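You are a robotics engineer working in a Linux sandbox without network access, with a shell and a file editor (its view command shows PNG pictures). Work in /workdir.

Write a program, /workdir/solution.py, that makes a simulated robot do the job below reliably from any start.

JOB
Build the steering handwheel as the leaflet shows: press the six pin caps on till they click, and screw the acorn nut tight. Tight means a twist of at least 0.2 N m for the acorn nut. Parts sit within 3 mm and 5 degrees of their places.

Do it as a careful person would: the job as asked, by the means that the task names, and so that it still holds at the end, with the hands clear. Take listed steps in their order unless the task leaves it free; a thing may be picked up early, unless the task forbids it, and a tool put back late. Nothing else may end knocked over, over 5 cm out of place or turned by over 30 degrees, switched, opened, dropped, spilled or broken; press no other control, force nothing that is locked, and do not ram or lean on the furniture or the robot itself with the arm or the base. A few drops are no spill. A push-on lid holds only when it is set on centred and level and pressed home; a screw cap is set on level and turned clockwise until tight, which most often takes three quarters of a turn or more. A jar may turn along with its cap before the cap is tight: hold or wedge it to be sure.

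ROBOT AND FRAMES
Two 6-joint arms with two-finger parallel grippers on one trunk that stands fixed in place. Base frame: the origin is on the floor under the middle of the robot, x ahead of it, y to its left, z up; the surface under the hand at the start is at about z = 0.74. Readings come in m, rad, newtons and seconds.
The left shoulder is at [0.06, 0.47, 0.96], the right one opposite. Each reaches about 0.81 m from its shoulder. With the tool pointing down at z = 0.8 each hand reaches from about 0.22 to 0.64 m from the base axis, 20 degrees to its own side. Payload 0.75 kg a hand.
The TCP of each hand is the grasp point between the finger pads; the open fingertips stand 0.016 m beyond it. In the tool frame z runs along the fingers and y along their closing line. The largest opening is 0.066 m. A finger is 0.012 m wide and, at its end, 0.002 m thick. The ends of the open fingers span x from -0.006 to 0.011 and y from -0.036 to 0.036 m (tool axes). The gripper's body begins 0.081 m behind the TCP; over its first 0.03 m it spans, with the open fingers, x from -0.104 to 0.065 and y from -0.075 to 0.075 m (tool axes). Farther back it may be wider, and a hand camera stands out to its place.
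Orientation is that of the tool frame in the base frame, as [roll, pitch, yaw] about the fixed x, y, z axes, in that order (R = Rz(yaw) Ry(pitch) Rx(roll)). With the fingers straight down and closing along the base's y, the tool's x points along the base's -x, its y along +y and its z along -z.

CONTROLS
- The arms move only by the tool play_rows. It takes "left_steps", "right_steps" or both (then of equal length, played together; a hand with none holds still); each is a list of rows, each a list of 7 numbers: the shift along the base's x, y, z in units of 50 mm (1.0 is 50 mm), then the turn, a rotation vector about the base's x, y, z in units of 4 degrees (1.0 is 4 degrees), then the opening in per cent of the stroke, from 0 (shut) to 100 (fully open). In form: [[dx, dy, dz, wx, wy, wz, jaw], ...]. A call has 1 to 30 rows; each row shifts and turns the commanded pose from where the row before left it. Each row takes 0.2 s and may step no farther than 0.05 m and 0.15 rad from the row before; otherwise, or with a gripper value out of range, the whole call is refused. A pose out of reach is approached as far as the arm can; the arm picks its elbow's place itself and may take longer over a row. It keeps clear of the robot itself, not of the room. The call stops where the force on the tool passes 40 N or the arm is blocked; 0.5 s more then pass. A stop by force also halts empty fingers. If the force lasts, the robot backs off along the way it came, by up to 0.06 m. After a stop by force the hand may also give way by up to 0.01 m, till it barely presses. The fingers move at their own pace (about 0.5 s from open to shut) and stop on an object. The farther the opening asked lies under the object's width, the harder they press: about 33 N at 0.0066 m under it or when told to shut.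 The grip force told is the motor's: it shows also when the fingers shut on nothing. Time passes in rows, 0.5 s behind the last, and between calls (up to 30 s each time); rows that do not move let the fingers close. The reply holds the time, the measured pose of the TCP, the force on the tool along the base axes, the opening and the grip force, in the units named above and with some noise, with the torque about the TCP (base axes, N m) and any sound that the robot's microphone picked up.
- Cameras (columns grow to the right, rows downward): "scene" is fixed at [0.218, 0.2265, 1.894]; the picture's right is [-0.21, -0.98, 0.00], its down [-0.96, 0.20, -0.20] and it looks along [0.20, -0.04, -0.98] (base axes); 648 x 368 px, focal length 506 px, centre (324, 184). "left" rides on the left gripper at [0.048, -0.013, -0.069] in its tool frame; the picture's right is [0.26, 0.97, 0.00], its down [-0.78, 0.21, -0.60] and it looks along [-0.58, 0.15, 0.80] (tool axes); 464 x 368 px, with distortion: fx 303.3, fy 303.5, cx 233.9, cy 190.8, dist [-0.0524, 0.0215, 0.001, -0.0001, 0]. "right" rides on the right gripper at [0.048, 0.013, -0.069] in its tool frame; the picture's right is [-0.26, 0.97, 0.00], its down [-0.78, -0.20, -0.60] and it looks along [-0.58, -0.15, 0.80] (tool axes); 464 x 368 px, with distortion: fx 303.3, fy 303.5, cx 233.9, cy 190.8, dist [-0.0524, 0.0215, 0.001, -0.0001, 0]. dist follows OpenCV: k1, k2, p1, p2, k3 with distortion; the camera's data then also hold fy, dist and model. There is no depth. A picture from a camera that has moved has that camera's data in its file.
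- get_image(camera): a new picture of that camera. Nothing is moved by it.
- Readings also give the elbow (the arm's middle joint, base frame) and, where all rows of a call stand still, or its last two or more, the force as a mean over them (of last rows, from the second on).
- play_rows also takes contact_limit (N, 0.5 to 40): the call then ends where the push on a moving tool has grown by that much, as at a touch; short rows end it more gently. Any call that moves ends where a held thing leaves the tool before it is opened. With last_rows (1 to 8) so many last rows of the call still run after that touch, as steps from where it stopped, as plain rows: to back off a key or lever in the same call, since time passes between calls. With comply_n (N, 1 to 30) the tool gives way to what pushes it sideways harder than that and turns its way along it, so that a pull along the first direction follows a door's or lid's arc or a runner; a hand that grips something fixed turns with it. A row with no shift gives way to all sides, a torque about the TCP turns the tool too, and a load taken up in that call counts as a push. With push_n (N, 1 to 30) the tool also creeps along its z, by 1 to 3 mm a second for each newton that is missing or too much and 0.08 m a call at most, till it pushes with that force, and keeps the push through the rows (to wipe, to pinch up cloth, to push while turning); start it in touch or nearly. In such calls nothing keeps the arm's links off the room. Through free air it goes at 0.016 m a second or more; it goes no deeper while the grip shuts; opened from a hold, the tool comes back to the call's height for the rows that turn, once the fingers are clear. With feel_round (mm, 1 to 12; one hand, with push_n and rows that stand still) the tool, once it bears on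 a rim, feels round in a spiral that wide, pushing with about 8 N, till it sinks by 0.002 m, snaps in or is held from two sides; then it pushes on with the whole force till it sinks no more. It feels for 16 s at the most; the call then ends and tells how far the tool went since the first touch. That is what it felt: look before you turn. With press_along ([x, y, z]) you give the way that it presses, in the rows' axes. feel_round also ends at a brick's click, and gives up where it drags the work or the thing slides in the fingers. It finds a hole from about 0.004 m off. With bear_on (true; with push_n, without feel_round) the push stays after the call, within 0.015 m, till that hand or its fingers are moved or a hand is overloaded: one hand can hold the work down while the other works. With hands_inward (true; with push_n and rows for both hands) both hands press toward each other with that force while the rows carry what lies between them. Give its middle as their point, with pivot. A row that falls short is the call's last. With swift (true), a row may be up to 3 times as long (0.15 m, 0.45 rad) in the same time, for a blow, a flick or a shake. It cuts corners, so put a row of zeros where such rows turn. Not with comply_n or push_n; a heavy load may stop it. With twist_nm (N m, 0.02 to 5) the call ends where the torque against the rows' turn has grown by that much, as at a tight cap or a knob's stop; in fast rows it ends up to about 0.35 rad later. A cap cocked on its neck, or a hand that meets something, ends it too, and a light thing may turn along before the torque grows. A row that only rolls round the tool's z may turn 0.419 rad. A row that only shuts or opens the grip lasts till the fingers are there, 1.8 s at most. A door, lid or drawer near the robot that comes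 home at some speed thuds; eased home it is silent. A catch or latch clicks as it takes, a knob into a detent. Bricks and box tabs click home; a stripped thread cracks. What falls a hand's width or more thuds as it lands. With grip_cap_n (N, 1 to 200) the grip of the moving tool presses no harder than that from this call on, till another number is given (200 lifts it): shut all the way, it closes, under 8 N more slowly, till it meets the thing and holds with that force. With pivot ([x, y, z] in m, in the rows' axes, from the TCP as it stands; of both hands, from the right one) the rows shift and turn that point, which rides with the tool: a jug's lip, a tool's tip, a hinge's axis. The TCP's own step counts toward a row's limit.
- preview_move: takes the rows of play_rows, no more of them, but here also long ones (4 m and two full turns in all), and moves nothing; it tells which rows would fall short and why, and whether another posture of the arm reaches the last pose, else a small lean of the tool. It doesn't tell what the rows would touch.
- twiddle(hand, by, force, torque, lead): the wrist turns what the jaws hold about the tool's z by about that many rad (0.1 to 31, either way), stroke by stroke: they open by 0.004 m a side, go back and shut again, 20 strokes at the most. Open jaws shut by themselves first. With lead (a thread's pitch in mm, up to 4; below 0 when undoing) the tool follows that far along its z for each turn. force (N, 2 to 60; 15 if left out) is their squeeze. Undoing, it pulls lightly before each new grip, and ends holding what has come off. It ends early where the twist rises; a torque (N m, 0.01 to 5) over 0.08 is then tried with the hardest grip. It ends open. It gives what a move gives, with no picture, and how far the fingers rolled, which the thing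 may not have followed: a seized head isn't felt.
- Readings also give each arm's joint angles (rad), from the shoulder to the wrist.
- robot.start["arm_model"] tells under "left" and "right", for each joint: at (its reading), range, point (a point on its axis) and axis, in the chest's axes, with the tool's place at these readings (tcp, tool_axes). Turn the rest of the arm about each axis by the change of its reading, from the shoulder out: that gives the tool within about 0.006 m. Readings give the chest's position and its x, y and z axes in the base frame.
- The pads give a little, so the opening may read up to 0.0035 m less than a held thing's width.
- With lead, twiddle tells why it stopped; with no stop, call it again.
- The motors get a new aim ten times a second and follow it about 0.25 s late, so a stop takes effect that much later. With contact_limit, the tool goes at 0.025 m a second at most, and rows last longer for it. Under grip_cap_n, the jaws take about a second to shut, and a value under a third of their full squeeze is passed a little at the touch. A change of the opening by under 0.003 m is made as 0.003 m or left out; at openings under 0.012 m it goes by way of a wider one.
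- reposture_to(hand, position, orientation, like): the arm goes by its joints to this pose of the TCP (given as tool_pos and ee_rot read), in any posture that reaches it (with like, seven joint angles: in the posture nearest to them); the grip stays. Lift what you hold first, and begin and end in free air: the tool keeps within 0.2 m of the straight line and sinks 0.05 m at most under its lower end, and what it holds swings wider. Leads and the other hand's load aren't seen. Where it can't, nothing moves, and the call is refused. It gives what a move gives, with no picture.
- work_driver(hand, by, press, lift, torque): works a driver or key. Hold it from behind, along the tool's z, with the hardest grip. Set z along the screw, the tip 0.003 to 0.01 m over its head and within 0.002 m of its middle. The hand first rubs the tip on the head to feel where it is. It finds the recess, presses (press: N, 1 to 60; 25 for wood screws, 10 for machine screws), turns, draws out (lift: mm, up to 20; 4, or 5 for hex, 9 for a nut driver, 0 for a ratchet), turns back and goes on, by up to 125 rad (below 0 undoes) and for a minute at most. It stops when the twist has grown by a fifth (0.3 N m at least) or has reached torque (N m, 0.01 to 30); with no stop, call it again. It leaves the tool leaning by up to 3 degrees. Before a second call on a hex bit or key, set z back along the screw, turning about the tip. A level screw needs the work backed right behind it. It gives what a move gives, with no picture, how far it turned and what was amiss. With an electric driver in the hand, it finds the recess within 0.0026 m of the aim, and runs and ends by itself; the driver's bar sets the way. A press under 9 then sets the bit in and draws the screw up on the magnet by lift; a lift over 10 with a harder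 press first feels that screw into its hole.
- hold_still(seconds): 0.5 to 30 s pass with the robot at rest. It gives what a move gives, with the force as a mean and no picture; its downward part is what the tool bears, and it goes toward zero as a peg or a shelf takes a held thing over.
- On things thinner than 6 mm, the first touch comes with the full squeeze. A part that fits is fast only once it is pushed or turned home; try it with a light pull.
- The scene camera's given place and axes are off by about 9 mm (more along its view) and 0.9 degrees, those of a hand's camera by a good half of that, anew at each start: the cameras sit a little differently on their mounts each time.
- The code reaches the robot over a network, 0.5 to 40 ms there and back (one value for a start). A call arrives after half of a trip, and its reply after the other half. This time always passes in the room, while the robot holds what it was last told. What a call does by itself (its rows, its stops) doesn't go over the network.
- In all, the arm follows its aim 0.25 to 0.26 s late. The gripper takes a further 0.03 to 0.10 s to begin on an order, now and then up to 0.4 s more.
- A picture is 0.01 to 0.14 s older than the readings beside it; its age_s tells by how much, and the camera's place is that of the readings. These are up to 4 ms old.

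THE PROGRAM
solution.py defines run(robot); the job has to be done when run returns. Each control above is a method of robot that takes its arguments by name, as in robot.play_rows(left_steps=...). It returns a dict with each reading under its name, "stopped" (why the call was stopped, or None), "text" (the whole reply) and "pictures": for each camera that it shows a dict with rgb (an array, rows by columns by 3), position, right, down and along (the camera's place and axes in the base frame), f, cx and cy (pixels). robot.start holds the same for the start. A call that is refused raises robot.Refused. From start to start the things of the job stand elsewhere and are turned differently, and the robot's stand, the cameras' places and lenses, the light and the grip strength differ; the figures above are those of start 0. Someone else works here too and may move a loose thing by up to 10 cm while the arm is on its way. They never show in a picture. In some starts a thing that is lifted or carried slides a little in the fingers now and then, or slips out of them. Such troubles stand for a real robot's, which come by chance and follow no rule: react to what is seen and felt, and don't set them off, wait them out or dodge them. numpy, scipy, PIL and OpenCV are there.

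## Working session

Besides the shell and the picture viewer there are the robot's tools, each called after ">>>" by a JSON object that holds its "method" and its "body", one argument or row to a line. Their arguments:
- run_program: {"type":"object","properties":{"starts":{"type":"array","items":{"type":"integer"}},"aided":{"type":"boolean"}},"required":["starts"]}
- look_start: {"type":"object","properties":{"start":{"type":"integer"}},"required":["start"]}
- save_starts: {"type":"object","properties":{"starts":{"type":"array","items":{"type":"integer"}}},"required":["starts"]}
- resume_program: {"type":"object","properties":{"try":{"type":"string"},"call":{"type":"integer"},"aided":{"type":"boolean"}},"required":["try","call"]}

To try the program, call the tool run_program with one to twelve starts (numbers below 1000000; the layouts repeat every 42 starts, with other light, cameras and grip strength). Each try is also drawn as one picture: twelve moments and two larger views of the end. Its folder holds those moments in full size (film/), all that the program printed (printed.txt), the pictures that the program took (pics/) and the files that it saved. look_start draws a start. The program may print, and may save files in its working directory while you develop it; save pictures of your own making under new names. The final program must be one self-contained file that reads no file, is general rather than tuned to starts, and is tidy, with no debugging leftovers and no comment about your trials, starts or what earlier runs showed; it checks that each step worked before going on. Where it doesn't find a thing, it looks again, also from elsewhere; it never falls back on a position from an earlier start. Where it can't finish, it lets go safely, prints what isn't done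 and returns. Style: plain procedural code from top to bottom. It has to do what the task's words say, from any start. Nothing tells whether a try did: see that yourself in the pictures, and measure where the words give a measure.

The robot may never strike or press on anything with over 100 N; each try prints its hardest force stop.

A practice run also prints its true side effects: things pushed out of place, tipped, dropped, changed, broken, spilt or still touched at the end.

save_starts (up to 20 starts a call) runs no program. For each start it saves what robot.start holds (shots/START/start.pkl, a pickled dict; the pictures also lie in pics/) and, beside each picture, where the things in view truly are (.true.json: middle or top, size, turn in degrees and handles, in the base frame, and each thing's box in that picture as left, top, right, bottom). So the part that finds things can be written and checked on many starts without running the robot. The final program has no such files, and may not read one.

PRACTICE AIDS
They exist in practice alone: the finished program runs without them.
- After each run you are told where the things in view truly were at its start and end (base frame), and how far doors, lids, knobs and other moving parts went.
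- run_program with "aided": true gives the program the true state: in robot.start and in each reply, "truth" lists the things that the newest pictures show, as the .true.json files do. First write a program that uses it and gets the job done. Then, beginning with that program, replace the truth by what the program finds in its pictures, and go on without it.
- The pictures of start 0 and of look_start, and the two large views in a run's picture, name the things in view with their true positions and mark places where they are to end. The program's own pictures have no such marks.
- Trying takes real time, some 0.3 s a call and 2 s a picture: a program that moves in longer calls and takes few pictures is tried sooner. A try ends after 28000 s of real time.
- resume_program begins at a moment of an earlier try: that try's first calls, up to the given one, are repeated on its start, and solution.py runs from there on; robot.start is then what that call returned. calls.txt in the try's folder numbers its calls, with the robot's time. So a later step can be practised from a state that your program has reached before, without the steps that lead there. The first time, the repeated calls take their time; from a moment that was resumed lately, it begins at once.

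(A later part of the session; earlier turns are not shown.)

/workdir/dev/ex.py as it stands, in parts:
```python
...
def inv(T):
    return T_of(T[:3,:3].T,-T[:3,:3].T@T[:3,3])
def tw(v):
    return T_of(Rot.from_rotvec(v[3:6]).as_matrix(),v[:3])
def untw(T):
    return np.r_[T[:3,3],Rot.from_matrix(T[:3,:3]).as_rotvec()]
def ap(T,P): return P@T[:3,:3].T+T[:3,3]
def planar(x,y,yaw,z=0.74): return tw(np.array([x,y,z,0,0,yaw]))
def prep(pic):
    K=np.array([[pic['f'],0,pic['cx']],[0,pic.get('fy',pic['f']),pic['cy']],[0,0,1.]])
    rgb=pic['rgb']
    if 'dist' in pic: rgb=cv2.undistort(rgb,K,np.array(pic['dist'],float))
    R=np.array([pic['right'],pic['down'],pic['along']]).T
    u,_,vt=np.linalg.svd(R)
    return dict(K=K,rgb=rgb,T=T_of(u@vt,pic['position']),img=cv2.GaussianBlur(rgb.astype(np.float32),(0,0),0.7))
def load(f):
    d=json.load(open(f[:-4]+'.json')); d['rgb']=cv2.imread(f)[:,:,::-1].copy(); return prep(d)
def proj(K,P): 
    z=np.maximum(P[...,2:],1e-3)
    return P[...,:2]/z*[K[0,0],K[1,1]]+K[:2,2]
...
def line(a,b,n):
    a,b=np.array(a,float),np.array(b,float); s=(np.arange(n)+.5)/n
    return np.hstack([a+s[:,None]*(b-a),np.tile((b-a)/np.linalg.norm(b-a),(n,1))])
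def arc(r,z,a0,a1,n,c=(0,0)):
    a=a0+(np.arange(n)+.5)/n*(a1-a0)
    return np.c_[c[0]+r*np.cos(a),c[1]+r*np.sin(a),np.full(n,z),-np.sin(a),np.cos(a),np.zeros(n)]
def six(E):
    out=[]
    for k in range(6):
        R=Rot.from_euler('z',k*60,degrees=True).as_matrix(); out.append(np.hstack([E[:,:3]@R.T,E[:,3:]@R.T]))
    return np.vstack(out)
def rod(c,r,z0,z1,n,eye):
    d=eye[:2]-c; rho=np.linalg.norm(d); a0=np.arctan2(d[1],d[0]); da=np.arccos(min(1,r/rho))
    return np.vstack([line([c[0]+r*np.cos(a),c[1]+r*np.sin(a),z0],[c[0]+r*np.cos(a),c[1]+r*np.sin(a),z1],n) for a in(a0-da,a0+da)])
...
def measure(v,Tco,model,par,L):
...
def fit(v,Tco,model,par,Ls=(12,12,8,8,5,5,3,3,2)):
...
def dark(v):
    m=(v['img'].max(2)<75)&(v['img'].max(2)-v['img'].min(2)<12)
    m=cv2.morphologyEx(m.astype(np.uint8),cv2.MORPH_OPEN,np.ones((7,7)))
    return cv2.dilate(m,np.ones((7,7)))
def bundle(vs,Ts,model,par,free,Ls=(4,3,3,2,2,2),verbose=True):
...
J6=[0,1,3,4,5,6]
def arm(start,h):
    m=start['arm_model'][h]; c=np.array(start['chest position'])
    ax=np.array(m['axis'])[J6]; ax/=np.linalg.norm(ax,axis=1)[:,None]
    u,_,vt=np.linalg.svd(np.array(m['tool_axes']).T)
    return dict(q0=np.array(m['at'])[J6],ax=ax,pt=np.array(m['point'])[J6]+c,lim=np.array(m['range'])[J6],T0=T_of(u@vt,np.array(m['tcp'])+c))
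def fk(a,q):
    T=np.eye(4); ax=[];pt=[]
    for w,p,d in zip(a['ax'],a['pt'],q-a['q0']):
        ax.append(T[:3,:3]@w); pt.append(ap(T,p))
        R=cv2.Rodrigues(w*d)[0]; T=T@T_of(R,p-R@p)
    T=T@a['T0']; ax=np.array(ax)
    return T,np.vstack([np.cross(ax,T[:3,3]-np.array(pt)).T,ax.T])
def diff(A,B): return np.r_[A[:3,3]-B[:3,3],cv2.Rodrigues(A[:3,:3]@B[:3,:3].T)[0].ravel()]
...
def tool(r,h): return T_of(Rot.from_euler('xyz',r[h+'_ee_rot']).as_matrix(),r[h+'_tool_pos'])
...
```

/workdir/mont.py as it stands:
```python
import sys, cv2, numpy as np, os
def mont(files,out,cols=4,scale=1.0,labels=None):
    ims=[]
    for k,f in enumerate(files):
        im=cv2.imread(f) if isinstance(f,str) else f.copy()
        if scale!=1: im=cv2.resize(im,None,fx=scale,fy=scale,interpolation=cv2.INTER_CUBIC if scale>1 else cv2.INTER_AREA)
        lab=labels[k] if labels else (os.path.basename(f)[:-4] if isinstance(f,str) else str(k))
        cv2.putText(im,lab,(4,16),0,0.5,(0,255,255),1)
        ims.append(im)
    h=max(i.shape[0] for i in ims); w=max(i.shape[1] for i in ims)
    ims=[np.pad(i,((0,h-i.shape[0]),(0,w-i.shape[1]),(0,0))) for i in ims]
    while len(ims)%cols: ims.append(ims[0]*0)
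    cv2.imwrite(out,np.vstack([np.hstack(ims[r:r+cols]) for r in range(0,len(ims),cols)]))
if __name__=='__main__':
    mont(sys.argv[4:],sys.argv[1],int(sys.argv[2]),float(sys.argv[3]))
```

View /workdir/tmp/a.png

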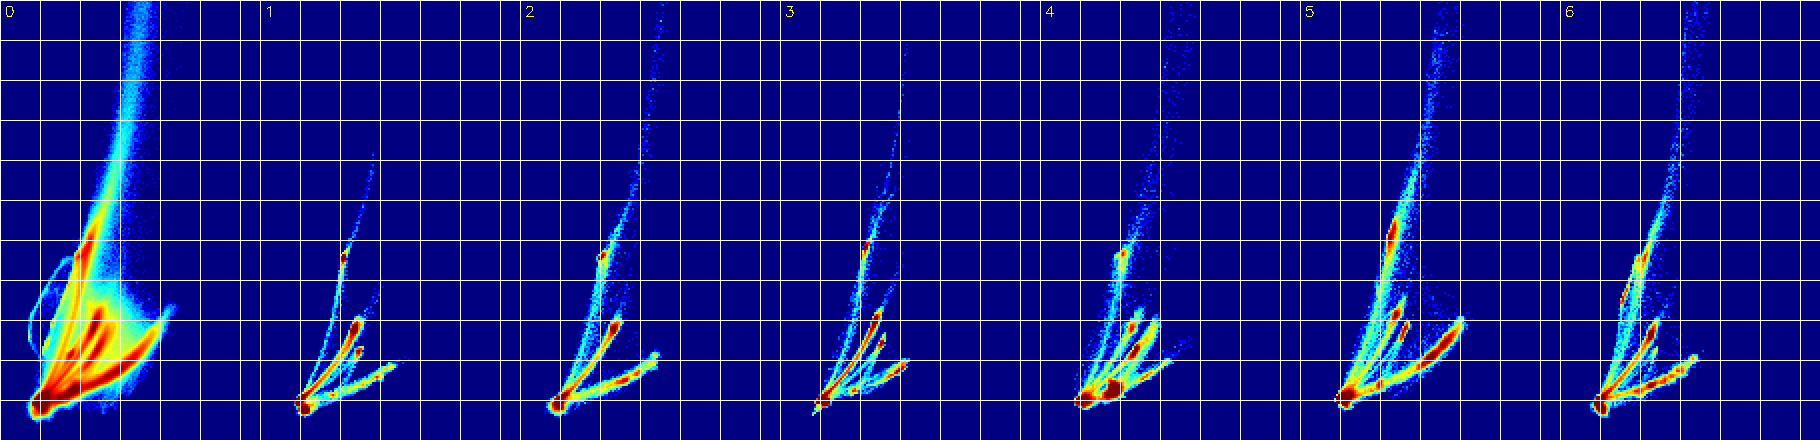

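```bash
cd /workdir/dev; cat >> ex.py <<'E'
def turned(prof,eye,n):
    """outline of a solid of revolution about z; prof = rows (z, r)"""
    prof=np.array(prof); s=np.r_[0,np.cumsum(np.hypot(*np.diff(prof,axis=0).T))]; u=(np.arange(n)+.5)/n*s[-1]
    z,r=np.interp(u,s,prof[:,0]),np.interp(u,s,prof[:,1]); k=np.searchsorted(s,u)-1; d=np.diff(prof,axis=0)[k]; sl=d[:,1]/np.maximum(d[:,0],1e-6)
    c=np.clip((r-sl*(z-eye[2]))/np.hypot(*eye[:2]),-1,1); out=[]
    for sg in(-1,1):
        a=np.arctan2(eye[1],eye[0])+sg*np.arccos(c); P=np.c_[r*np.cos(a),r*np.sin(a),z]; N=np.c_[np.cos(a),np.sin(a),-sl]
        t=np.cross(N,P-eye); P[np.abs(c)>=1]=[0,0,-1]
        out.append(np.c_[P,t/np.linalg.norm(t,axis=1)[:,None]])
    return np.vstack(out)
def box(x0,x1,hw,h,n):
    E=[]
    for y in(-hw,hw):
        for z in(0,h): E.append(line([x0,y,z],[x1,y,z],n))
    for x in(x0,x1):
        for z in(0,h): E.append(line([x,-hw,z],[x,hw,z],6))
        for y in(-hw,hw): E.append(line([x,y,0],[x,y,h],6))
    return E
WX=[-.067,-.062,-.057,-.05,-.043,-.036,-.029,-.023,-.018]; HX=[.018,.023,.032,.045,.06,.068,.072]
SP=dict(f0=-.092,f1=-.068,b0=-.018,b1=.018,hw=.009,h=.018,hole=.0036,end=.075,**{f'w{i}':.007 for i in range(9)},**{f'k{i}':.0065 for i in range(7)})
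def spoke(p,eye):
    g=type('g',(),p); E=box(g.f0,g.f1,g.hw,g.h,8)+box(g.b0,g.b1,g.hw,g.h,12)+[arc(g.hole,g.h,0,2*np.pi,16)]
    w=[(x,p[f'w{i}']) for i,x in enumerate(WX)]; k=[(x,p[f'k{i}']) for i,x in enumerate(HX)]+[(g.end,.002)]
    e=np.array([eye[1],eye[2]-g.h/2,eye[0]])
    for pr in(w,k):
        t=turned(pr,e,24)[:,[2,0,1,5,3,4]]; t[:,2]+=g.h/2; E.append(t)
    pr=np.array(w+k)
    def solid(P):
        x,y,z=P[...,0],np.abs(P[...,1]),np.abs(P[...,2]-g.h/2)
        return ((((x>g.f0)&(x<g.f1))|((x>g.b0)&(x<g.b1)))&(y<g.hw)&(z<g.h/2))|((x>g.f1)&(x<g.end)&(np.hypot(y,z)<np.interp(x,*pr.T)-3e-4))
    return np.vstack(E),solid
RG=dict(ro=.125,ri=.0923,h=.008,rp=.1088,hole=.0036,s0=.0935,s1=.096,s2=.121,s3=.1235)
def ring(p,eye):
    g=type('g',(),p); S=np.pi/3
    E=[arc(r,z,0,S,16) for r in(g.ri,g.ro) for z in(0,g.h)]+[arc(r,g.h,0,S,16) for r in(g.s0,g.s1,g.s2,g.s3)]+[arc(g.hole,g.h,0,2*np.pi,12,(g.rp,0))]
    def solid(P):
        r=np.hypot(P[...,0],P[...,1]); return (r>g.ri)&(r<g.ro)&(P[...,2]<g.h)
    return six(np.vstack(E)),solid
PL=dict(ro=.04,t=.003,br=.015,h=.016,hole=.0057)
def plate(p,eye):
    g=type('g',(),p); A=2*np.pi
    E=[arc(g.ro,0,0,A,60),arc(g.ro,g.t,0,A,60),arc(g.br,g.t,0,A,30),arc(g.br,g.h,0,A,30),arc(g.hole,g.h,0,A,20),rod(np.zeros(2),g.br,g.t,g.h,6,eye)]
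    def solid(P):
        r=np.hypot(P[...,0],P[...,1]); return ((r<g.ro)&(P[...,2]<g.t))|((r<g.br-2e-4)&(P[...,2]<g.h))
    return np.vstack(E),solid
def dome(r,z0,z1): return [(z0+(z1-z0)*np.sin(a),r*np.cos(a)) for a in np.linspace(0,np.pi/2,12)]
CP=dict(r=.008,zc=.010,h=.0155)
def cap(p,eye):
    g=type('g',(),p); pr=np.array([(0,g.r)]+dome(g.r,g.zc,g.h))
    def solid(P): return np.hypot(P[...,0],P[...,1])<np.interp(P[...,2],*pr.T,right=0)-2e-4
    return np.vstack([arc(g.r,0,0,2*np.pi,30),turned(pr,eye,30)]),solid
NT=dict(af=.013,zc=.014,r=.0125,h=.026)
def nut(p,eye):
    g=type('g',(),p); pr=np.array(dome(g.r,g.zc,g.h)); b=g.af/3**.5
    E=six(np.vstack([line([g.af,-b,0],[g.af,b,0],6),line([g.af,-b,g.zc],[g.af,b,g.zc],6),line([g.af,b,0],[g.af,b,g.zc],6)]))
    def solid(P):
        r=np.hypot(P[...,0],P[...,1]); a=(np.arctan2(P[...,1],P[...,0])+np.pi/6)%(np.pi/3)-np.pi/6
        return np.where(P[...,2]<g.zc,r*np.cos(a)<g.af,r<np.interp(P[...,2],*pr.T,right=0)-2e-4)
    return np.vstack([E,turned(pr,eye,24)]),solid
def multifit(v,T0,model,par,n=40,sd=(.006,.006,.002,.02,.02,.04),Ls=(12,8,8,5,5,3,3,2)):
    rng=np.random.default_rng(0); best=None
    for k in range(n):
        try: T,q,m=fit(v,T0@tw(rng.normal(size=6)*sd*(k>0)),model,par,Ls)
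        except Exception: continue
        if best is None or q*m>best[1]*best[2]: best=(T,q,m)
    return best
def crop(v,T,model,par,n=320):
    E,_=model(par,inv(T)[:3,3]); uv=proj(v['K'],ap(T,E[E[:,2]>-.5,:3])); lo,hi=uv.min(0),uv.max(0); c=(lo+hi)/2; r=min((hi-lo).max()*.6,230); s=n/2/r
    M=np.array([[s,0,n/2-s*c[0]],[0,s,n/2-s*c[1]]]); im=cv2.warpAffine(v['rgb'][:,:,::-1],M,(n,n),flags=cv2.INTER_CUBIC)
    for u in measure(v,T,model,par,2)[4]: cv2.circle(im,tuple(np.round(M@np.r_[u,1]).astype(int)),1,(0,255,0),-1)
    return im
E
cat > t11.py <<'E'
from ex import *
import sys; sys.path.insert(0,'..')
from mont import mont
P='../runs/004_start0/pics/'
ims=[]
def job(items,model,par,free,**kw):
    vs=[];Ts=[]
    for f,W in items:
        v=load(P+f+'.png'); v['mask']=dark(v); T,q,n=multifit(v,inv(v['T'])@W,model,par,**kw); print(f,round(q,2),n); vs.append(v);Ts.append(T)
    par,Ts=bundle(vs,Ts,model,par,free,(5,4,3,3,2,2))
    ims.extend(crop(v,T,model,par) for v,T in zip(vs,Ts))
sp=lambda x,y,a:planar(x,y,np.radians(a))@tw(np.array([.0085,0,0,0,0,0]))
job([('006_right',sp(.338,-.21,-93)),('004_right',sp(.338,-.21,-93)),('004_right',sp(.395,-.245,-103)),('013_right',sp(.338,-.21,-93)),('019_right',sp(.338,-.21,-93)),('015_right',sp(.338,-.21,-93))],spoke,SP,[k for k in SP if k!='hw'])
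job([(f,planar(.474,.505,np.radians(-67),.754)) for f in('040_left','042_left')],ring,RG,[k for k in RG if k!='ro'],n=25,Ls=(20,12,8,8,5,5,3,3,2))
job([(f,planar(.332,-.05,0)) for f in('009_right','011_right','013_right','015_right')],plate,PL,[k for k in PL if k!='ro'])
mont(ims,'../tmp/a.png',6)
E
time python3 t11.py
```

```text
006_right 0.64 135
004_right 0.71 187
004_right 0.68 198
013_right 0.72 170
019_right 0.7 115
015_right 0.73 144
median |r| 0.23087604019102442 {'f0': '-93.37+-0.17', 'f1': '-68.58+-0.12', 'b0': '-19.93+-0.05', 'b1': '19.68+-0.06', 'h': '18.48+-0.21', 'hole': '3.64+-0.02', 'end': '77.62+-0.30', 'w0': '7.62+-0.14', 'w1': '8.57+-0.10', 'w2': '6.54+-0.10', 'w3': '8.36+-0.07', 'w4': '8.64+-0.06', 'w5': '7.10+-0.07', 'w6': '7.32+-0.10', 'w7': '9.14+-0.17', 'w8': '5.40+-0.44', 'k0': '9.48+-0.12', 'k1': '7.87+-0.11', 'k2': '5.84+-0.06', 'k3': '7.83+-0.06', 'k4': '6.68+-0.12', 'k5': '8.29+-0.11', 'k6': '7.49+-0.19'}
040_left 0.52 391
042_left 0.54 351
median |r| 0.47644621616323546 {'ri': '93.93+-0.05', 'h': '10.31+-0.15', 'rp': '108.56+-0.12', 'hole': '3.23+-0.08', 's0': '93.93+-0.05', 's1': '97.36+-0.06', 's2': '122.44+-0.06', 's3': '125.01+-0.05'}
009_right 0.72 144
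011_right 0.69 144
013_right 0.71 146
015_right 0.78 153
median |r| 0.20888908831896336 {'t': '3.77+-0.09', 'br': '15.83+-0.03', 'h': '15.85+-0.09', 'hole': '5.67+-0.04'}
real	0m14.466s
user	0m14.419s
sys	0m0.089s
```

View /workdir/tmp/a.png

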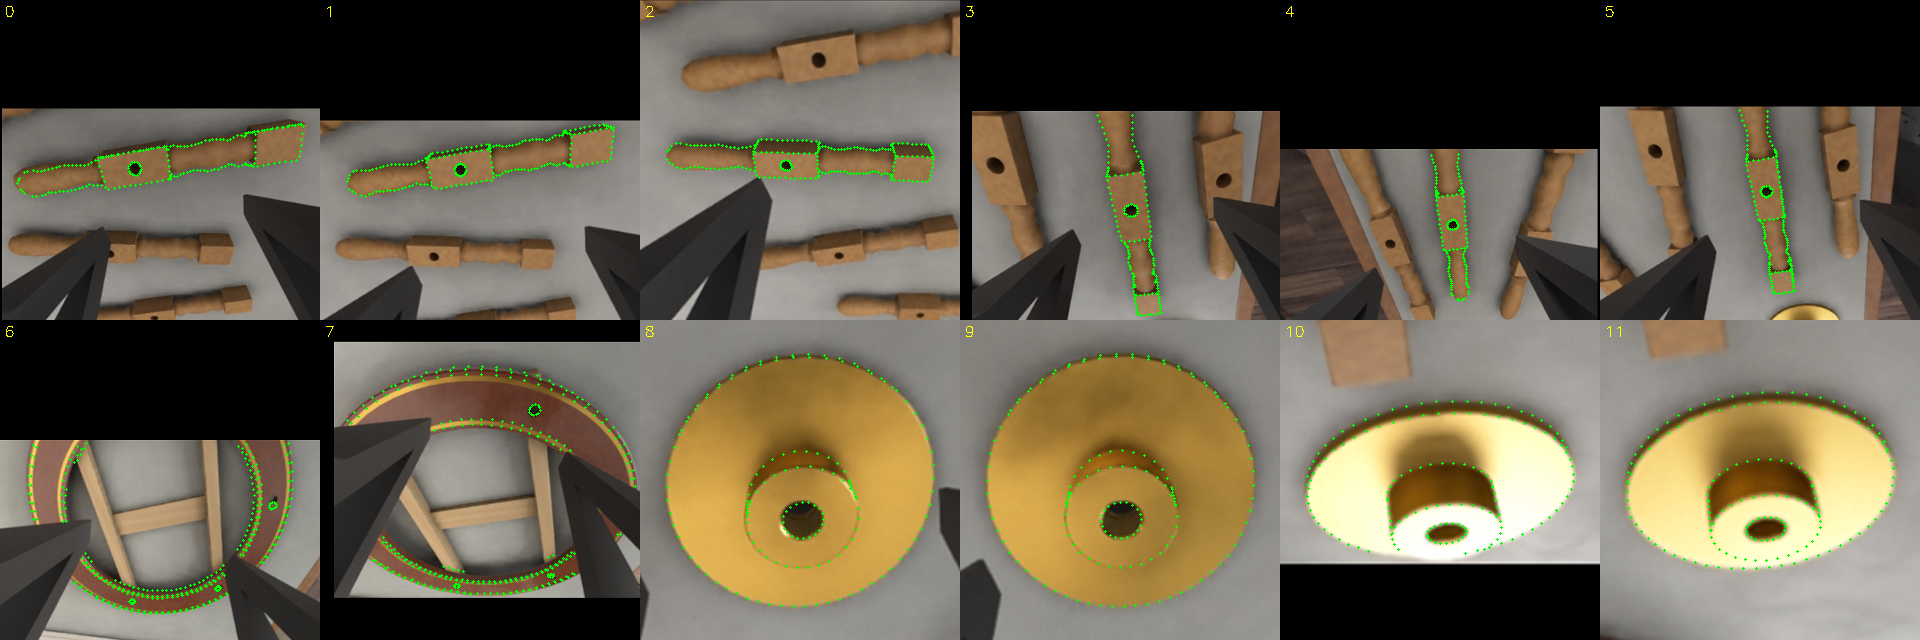

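```bash
cd /workdir
cd dev; cat > t12.py <<'E'
from ex import *
np.set_printoptions(suppress=True,linewidth=200,precision=2)
for s in (1,8):
    D=pickle.load(open(f'../runs/005_start{s}/log.pkl','rb'))
    for h in('left','right'):
        a=arm(D['start'],h); X=[];Y=[];Q=[]
        for e in D['log']:
            if e['cam']!=h: continue
            Tc=prep(e['pic'])['T']; q=np.array(e['r'][h+'_joint angles'])[J6]
            X.append(inv(tool(e['r'],h))@Tc); Y.append(inv(fk(a,q)[0])@Tc); Q.append(q)
        for Z in(X,Y):
            d=np.array([untw(x@inv(Z[0])) for x in Z]); print(s,h,d.std(0)*1e3, 'first5',d[:5].std(0)*1e3, untw(Z[0])*1e3)
print(D['start']['arm_model']['left']['at'], D['start']['left_joint angles'])
print(np.diff(np.unique(np.array(Q)[:,0])))
E
python3 t12.py
```

```text
1 left [0.11 0.13 0.18 0.8  1.15 0.76] first5 [0.09 0.12 0.2  0.49 0.37 1.06] [  47.82  -12.83  -69.53 -545.47 -420.65 1264.65]
1 left [0.26 0.32 0.32 0.76 1.43 1.13] first5 [0.16 0.12 0.25 0.48 0.95 0.83] [  47.87  -12.76  -69.63 -545.05 -420.14 1264.95]
1 right [0.14 0.22 0.17 1.29 0.73 0.62] first5 [0.05 0.   0.03 0.06 0.58 0.01] [  47.47   12.97  -69.02 -448.16 -582.71 1760.82]
1 right [0.26 0.3  0.35 1.43 0.93 0.58] first5 [0.13 0.07 0.27 0.45 0.93 0.01] [  47.48   12.74  -68.94 -450.14 -583.25 1760.7 ]
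8 left [0.18 0.16 0.14 0.8  0.94 0.86] first5 [0.18 0.12 0.12 0.66 0.51 0.51] [  47.94  -13.08  -69.76 -545.42 -418.65 1264.35]
8 left [0.31 0.35 0.29 0.61 0.97 0.92] first5 [0.18 0.09 0.34 0.2  0.89 0.58] [  48.15  -12.7   -69.88 -544.25 -419.31 1264.25]
8 right [0.22 0.3  0.15 0.74 0.74 0.71] first5 [0.06 0.07 0.1  0.48 0.82 0.65] [  47.62   12.92  -69.04 -449.31 -583.7  1758.38]
8 right [0.33 0.4  0.36 1.25 0.89 1.02] first5 [0.16 0.12 0.08 0.59 0.35 1.06] [  47.65   12.92  -69.15 -450.21 -582.51 1760.76]
[1.076, 0.41556, 0.0, 1.01089, 0.0, 1.73189, 1.07024] [1.077, 0.415, 0.0, 1.011, 0.0, 1.731, 1.07]
[0.   0.   0.   0.17 0.05 0.01 0.02 0.   0.05 0.01 0.01 0.04 0.08 0.02 0.07 0.04 0.   0.05 0.03 0.06 0.36]
```

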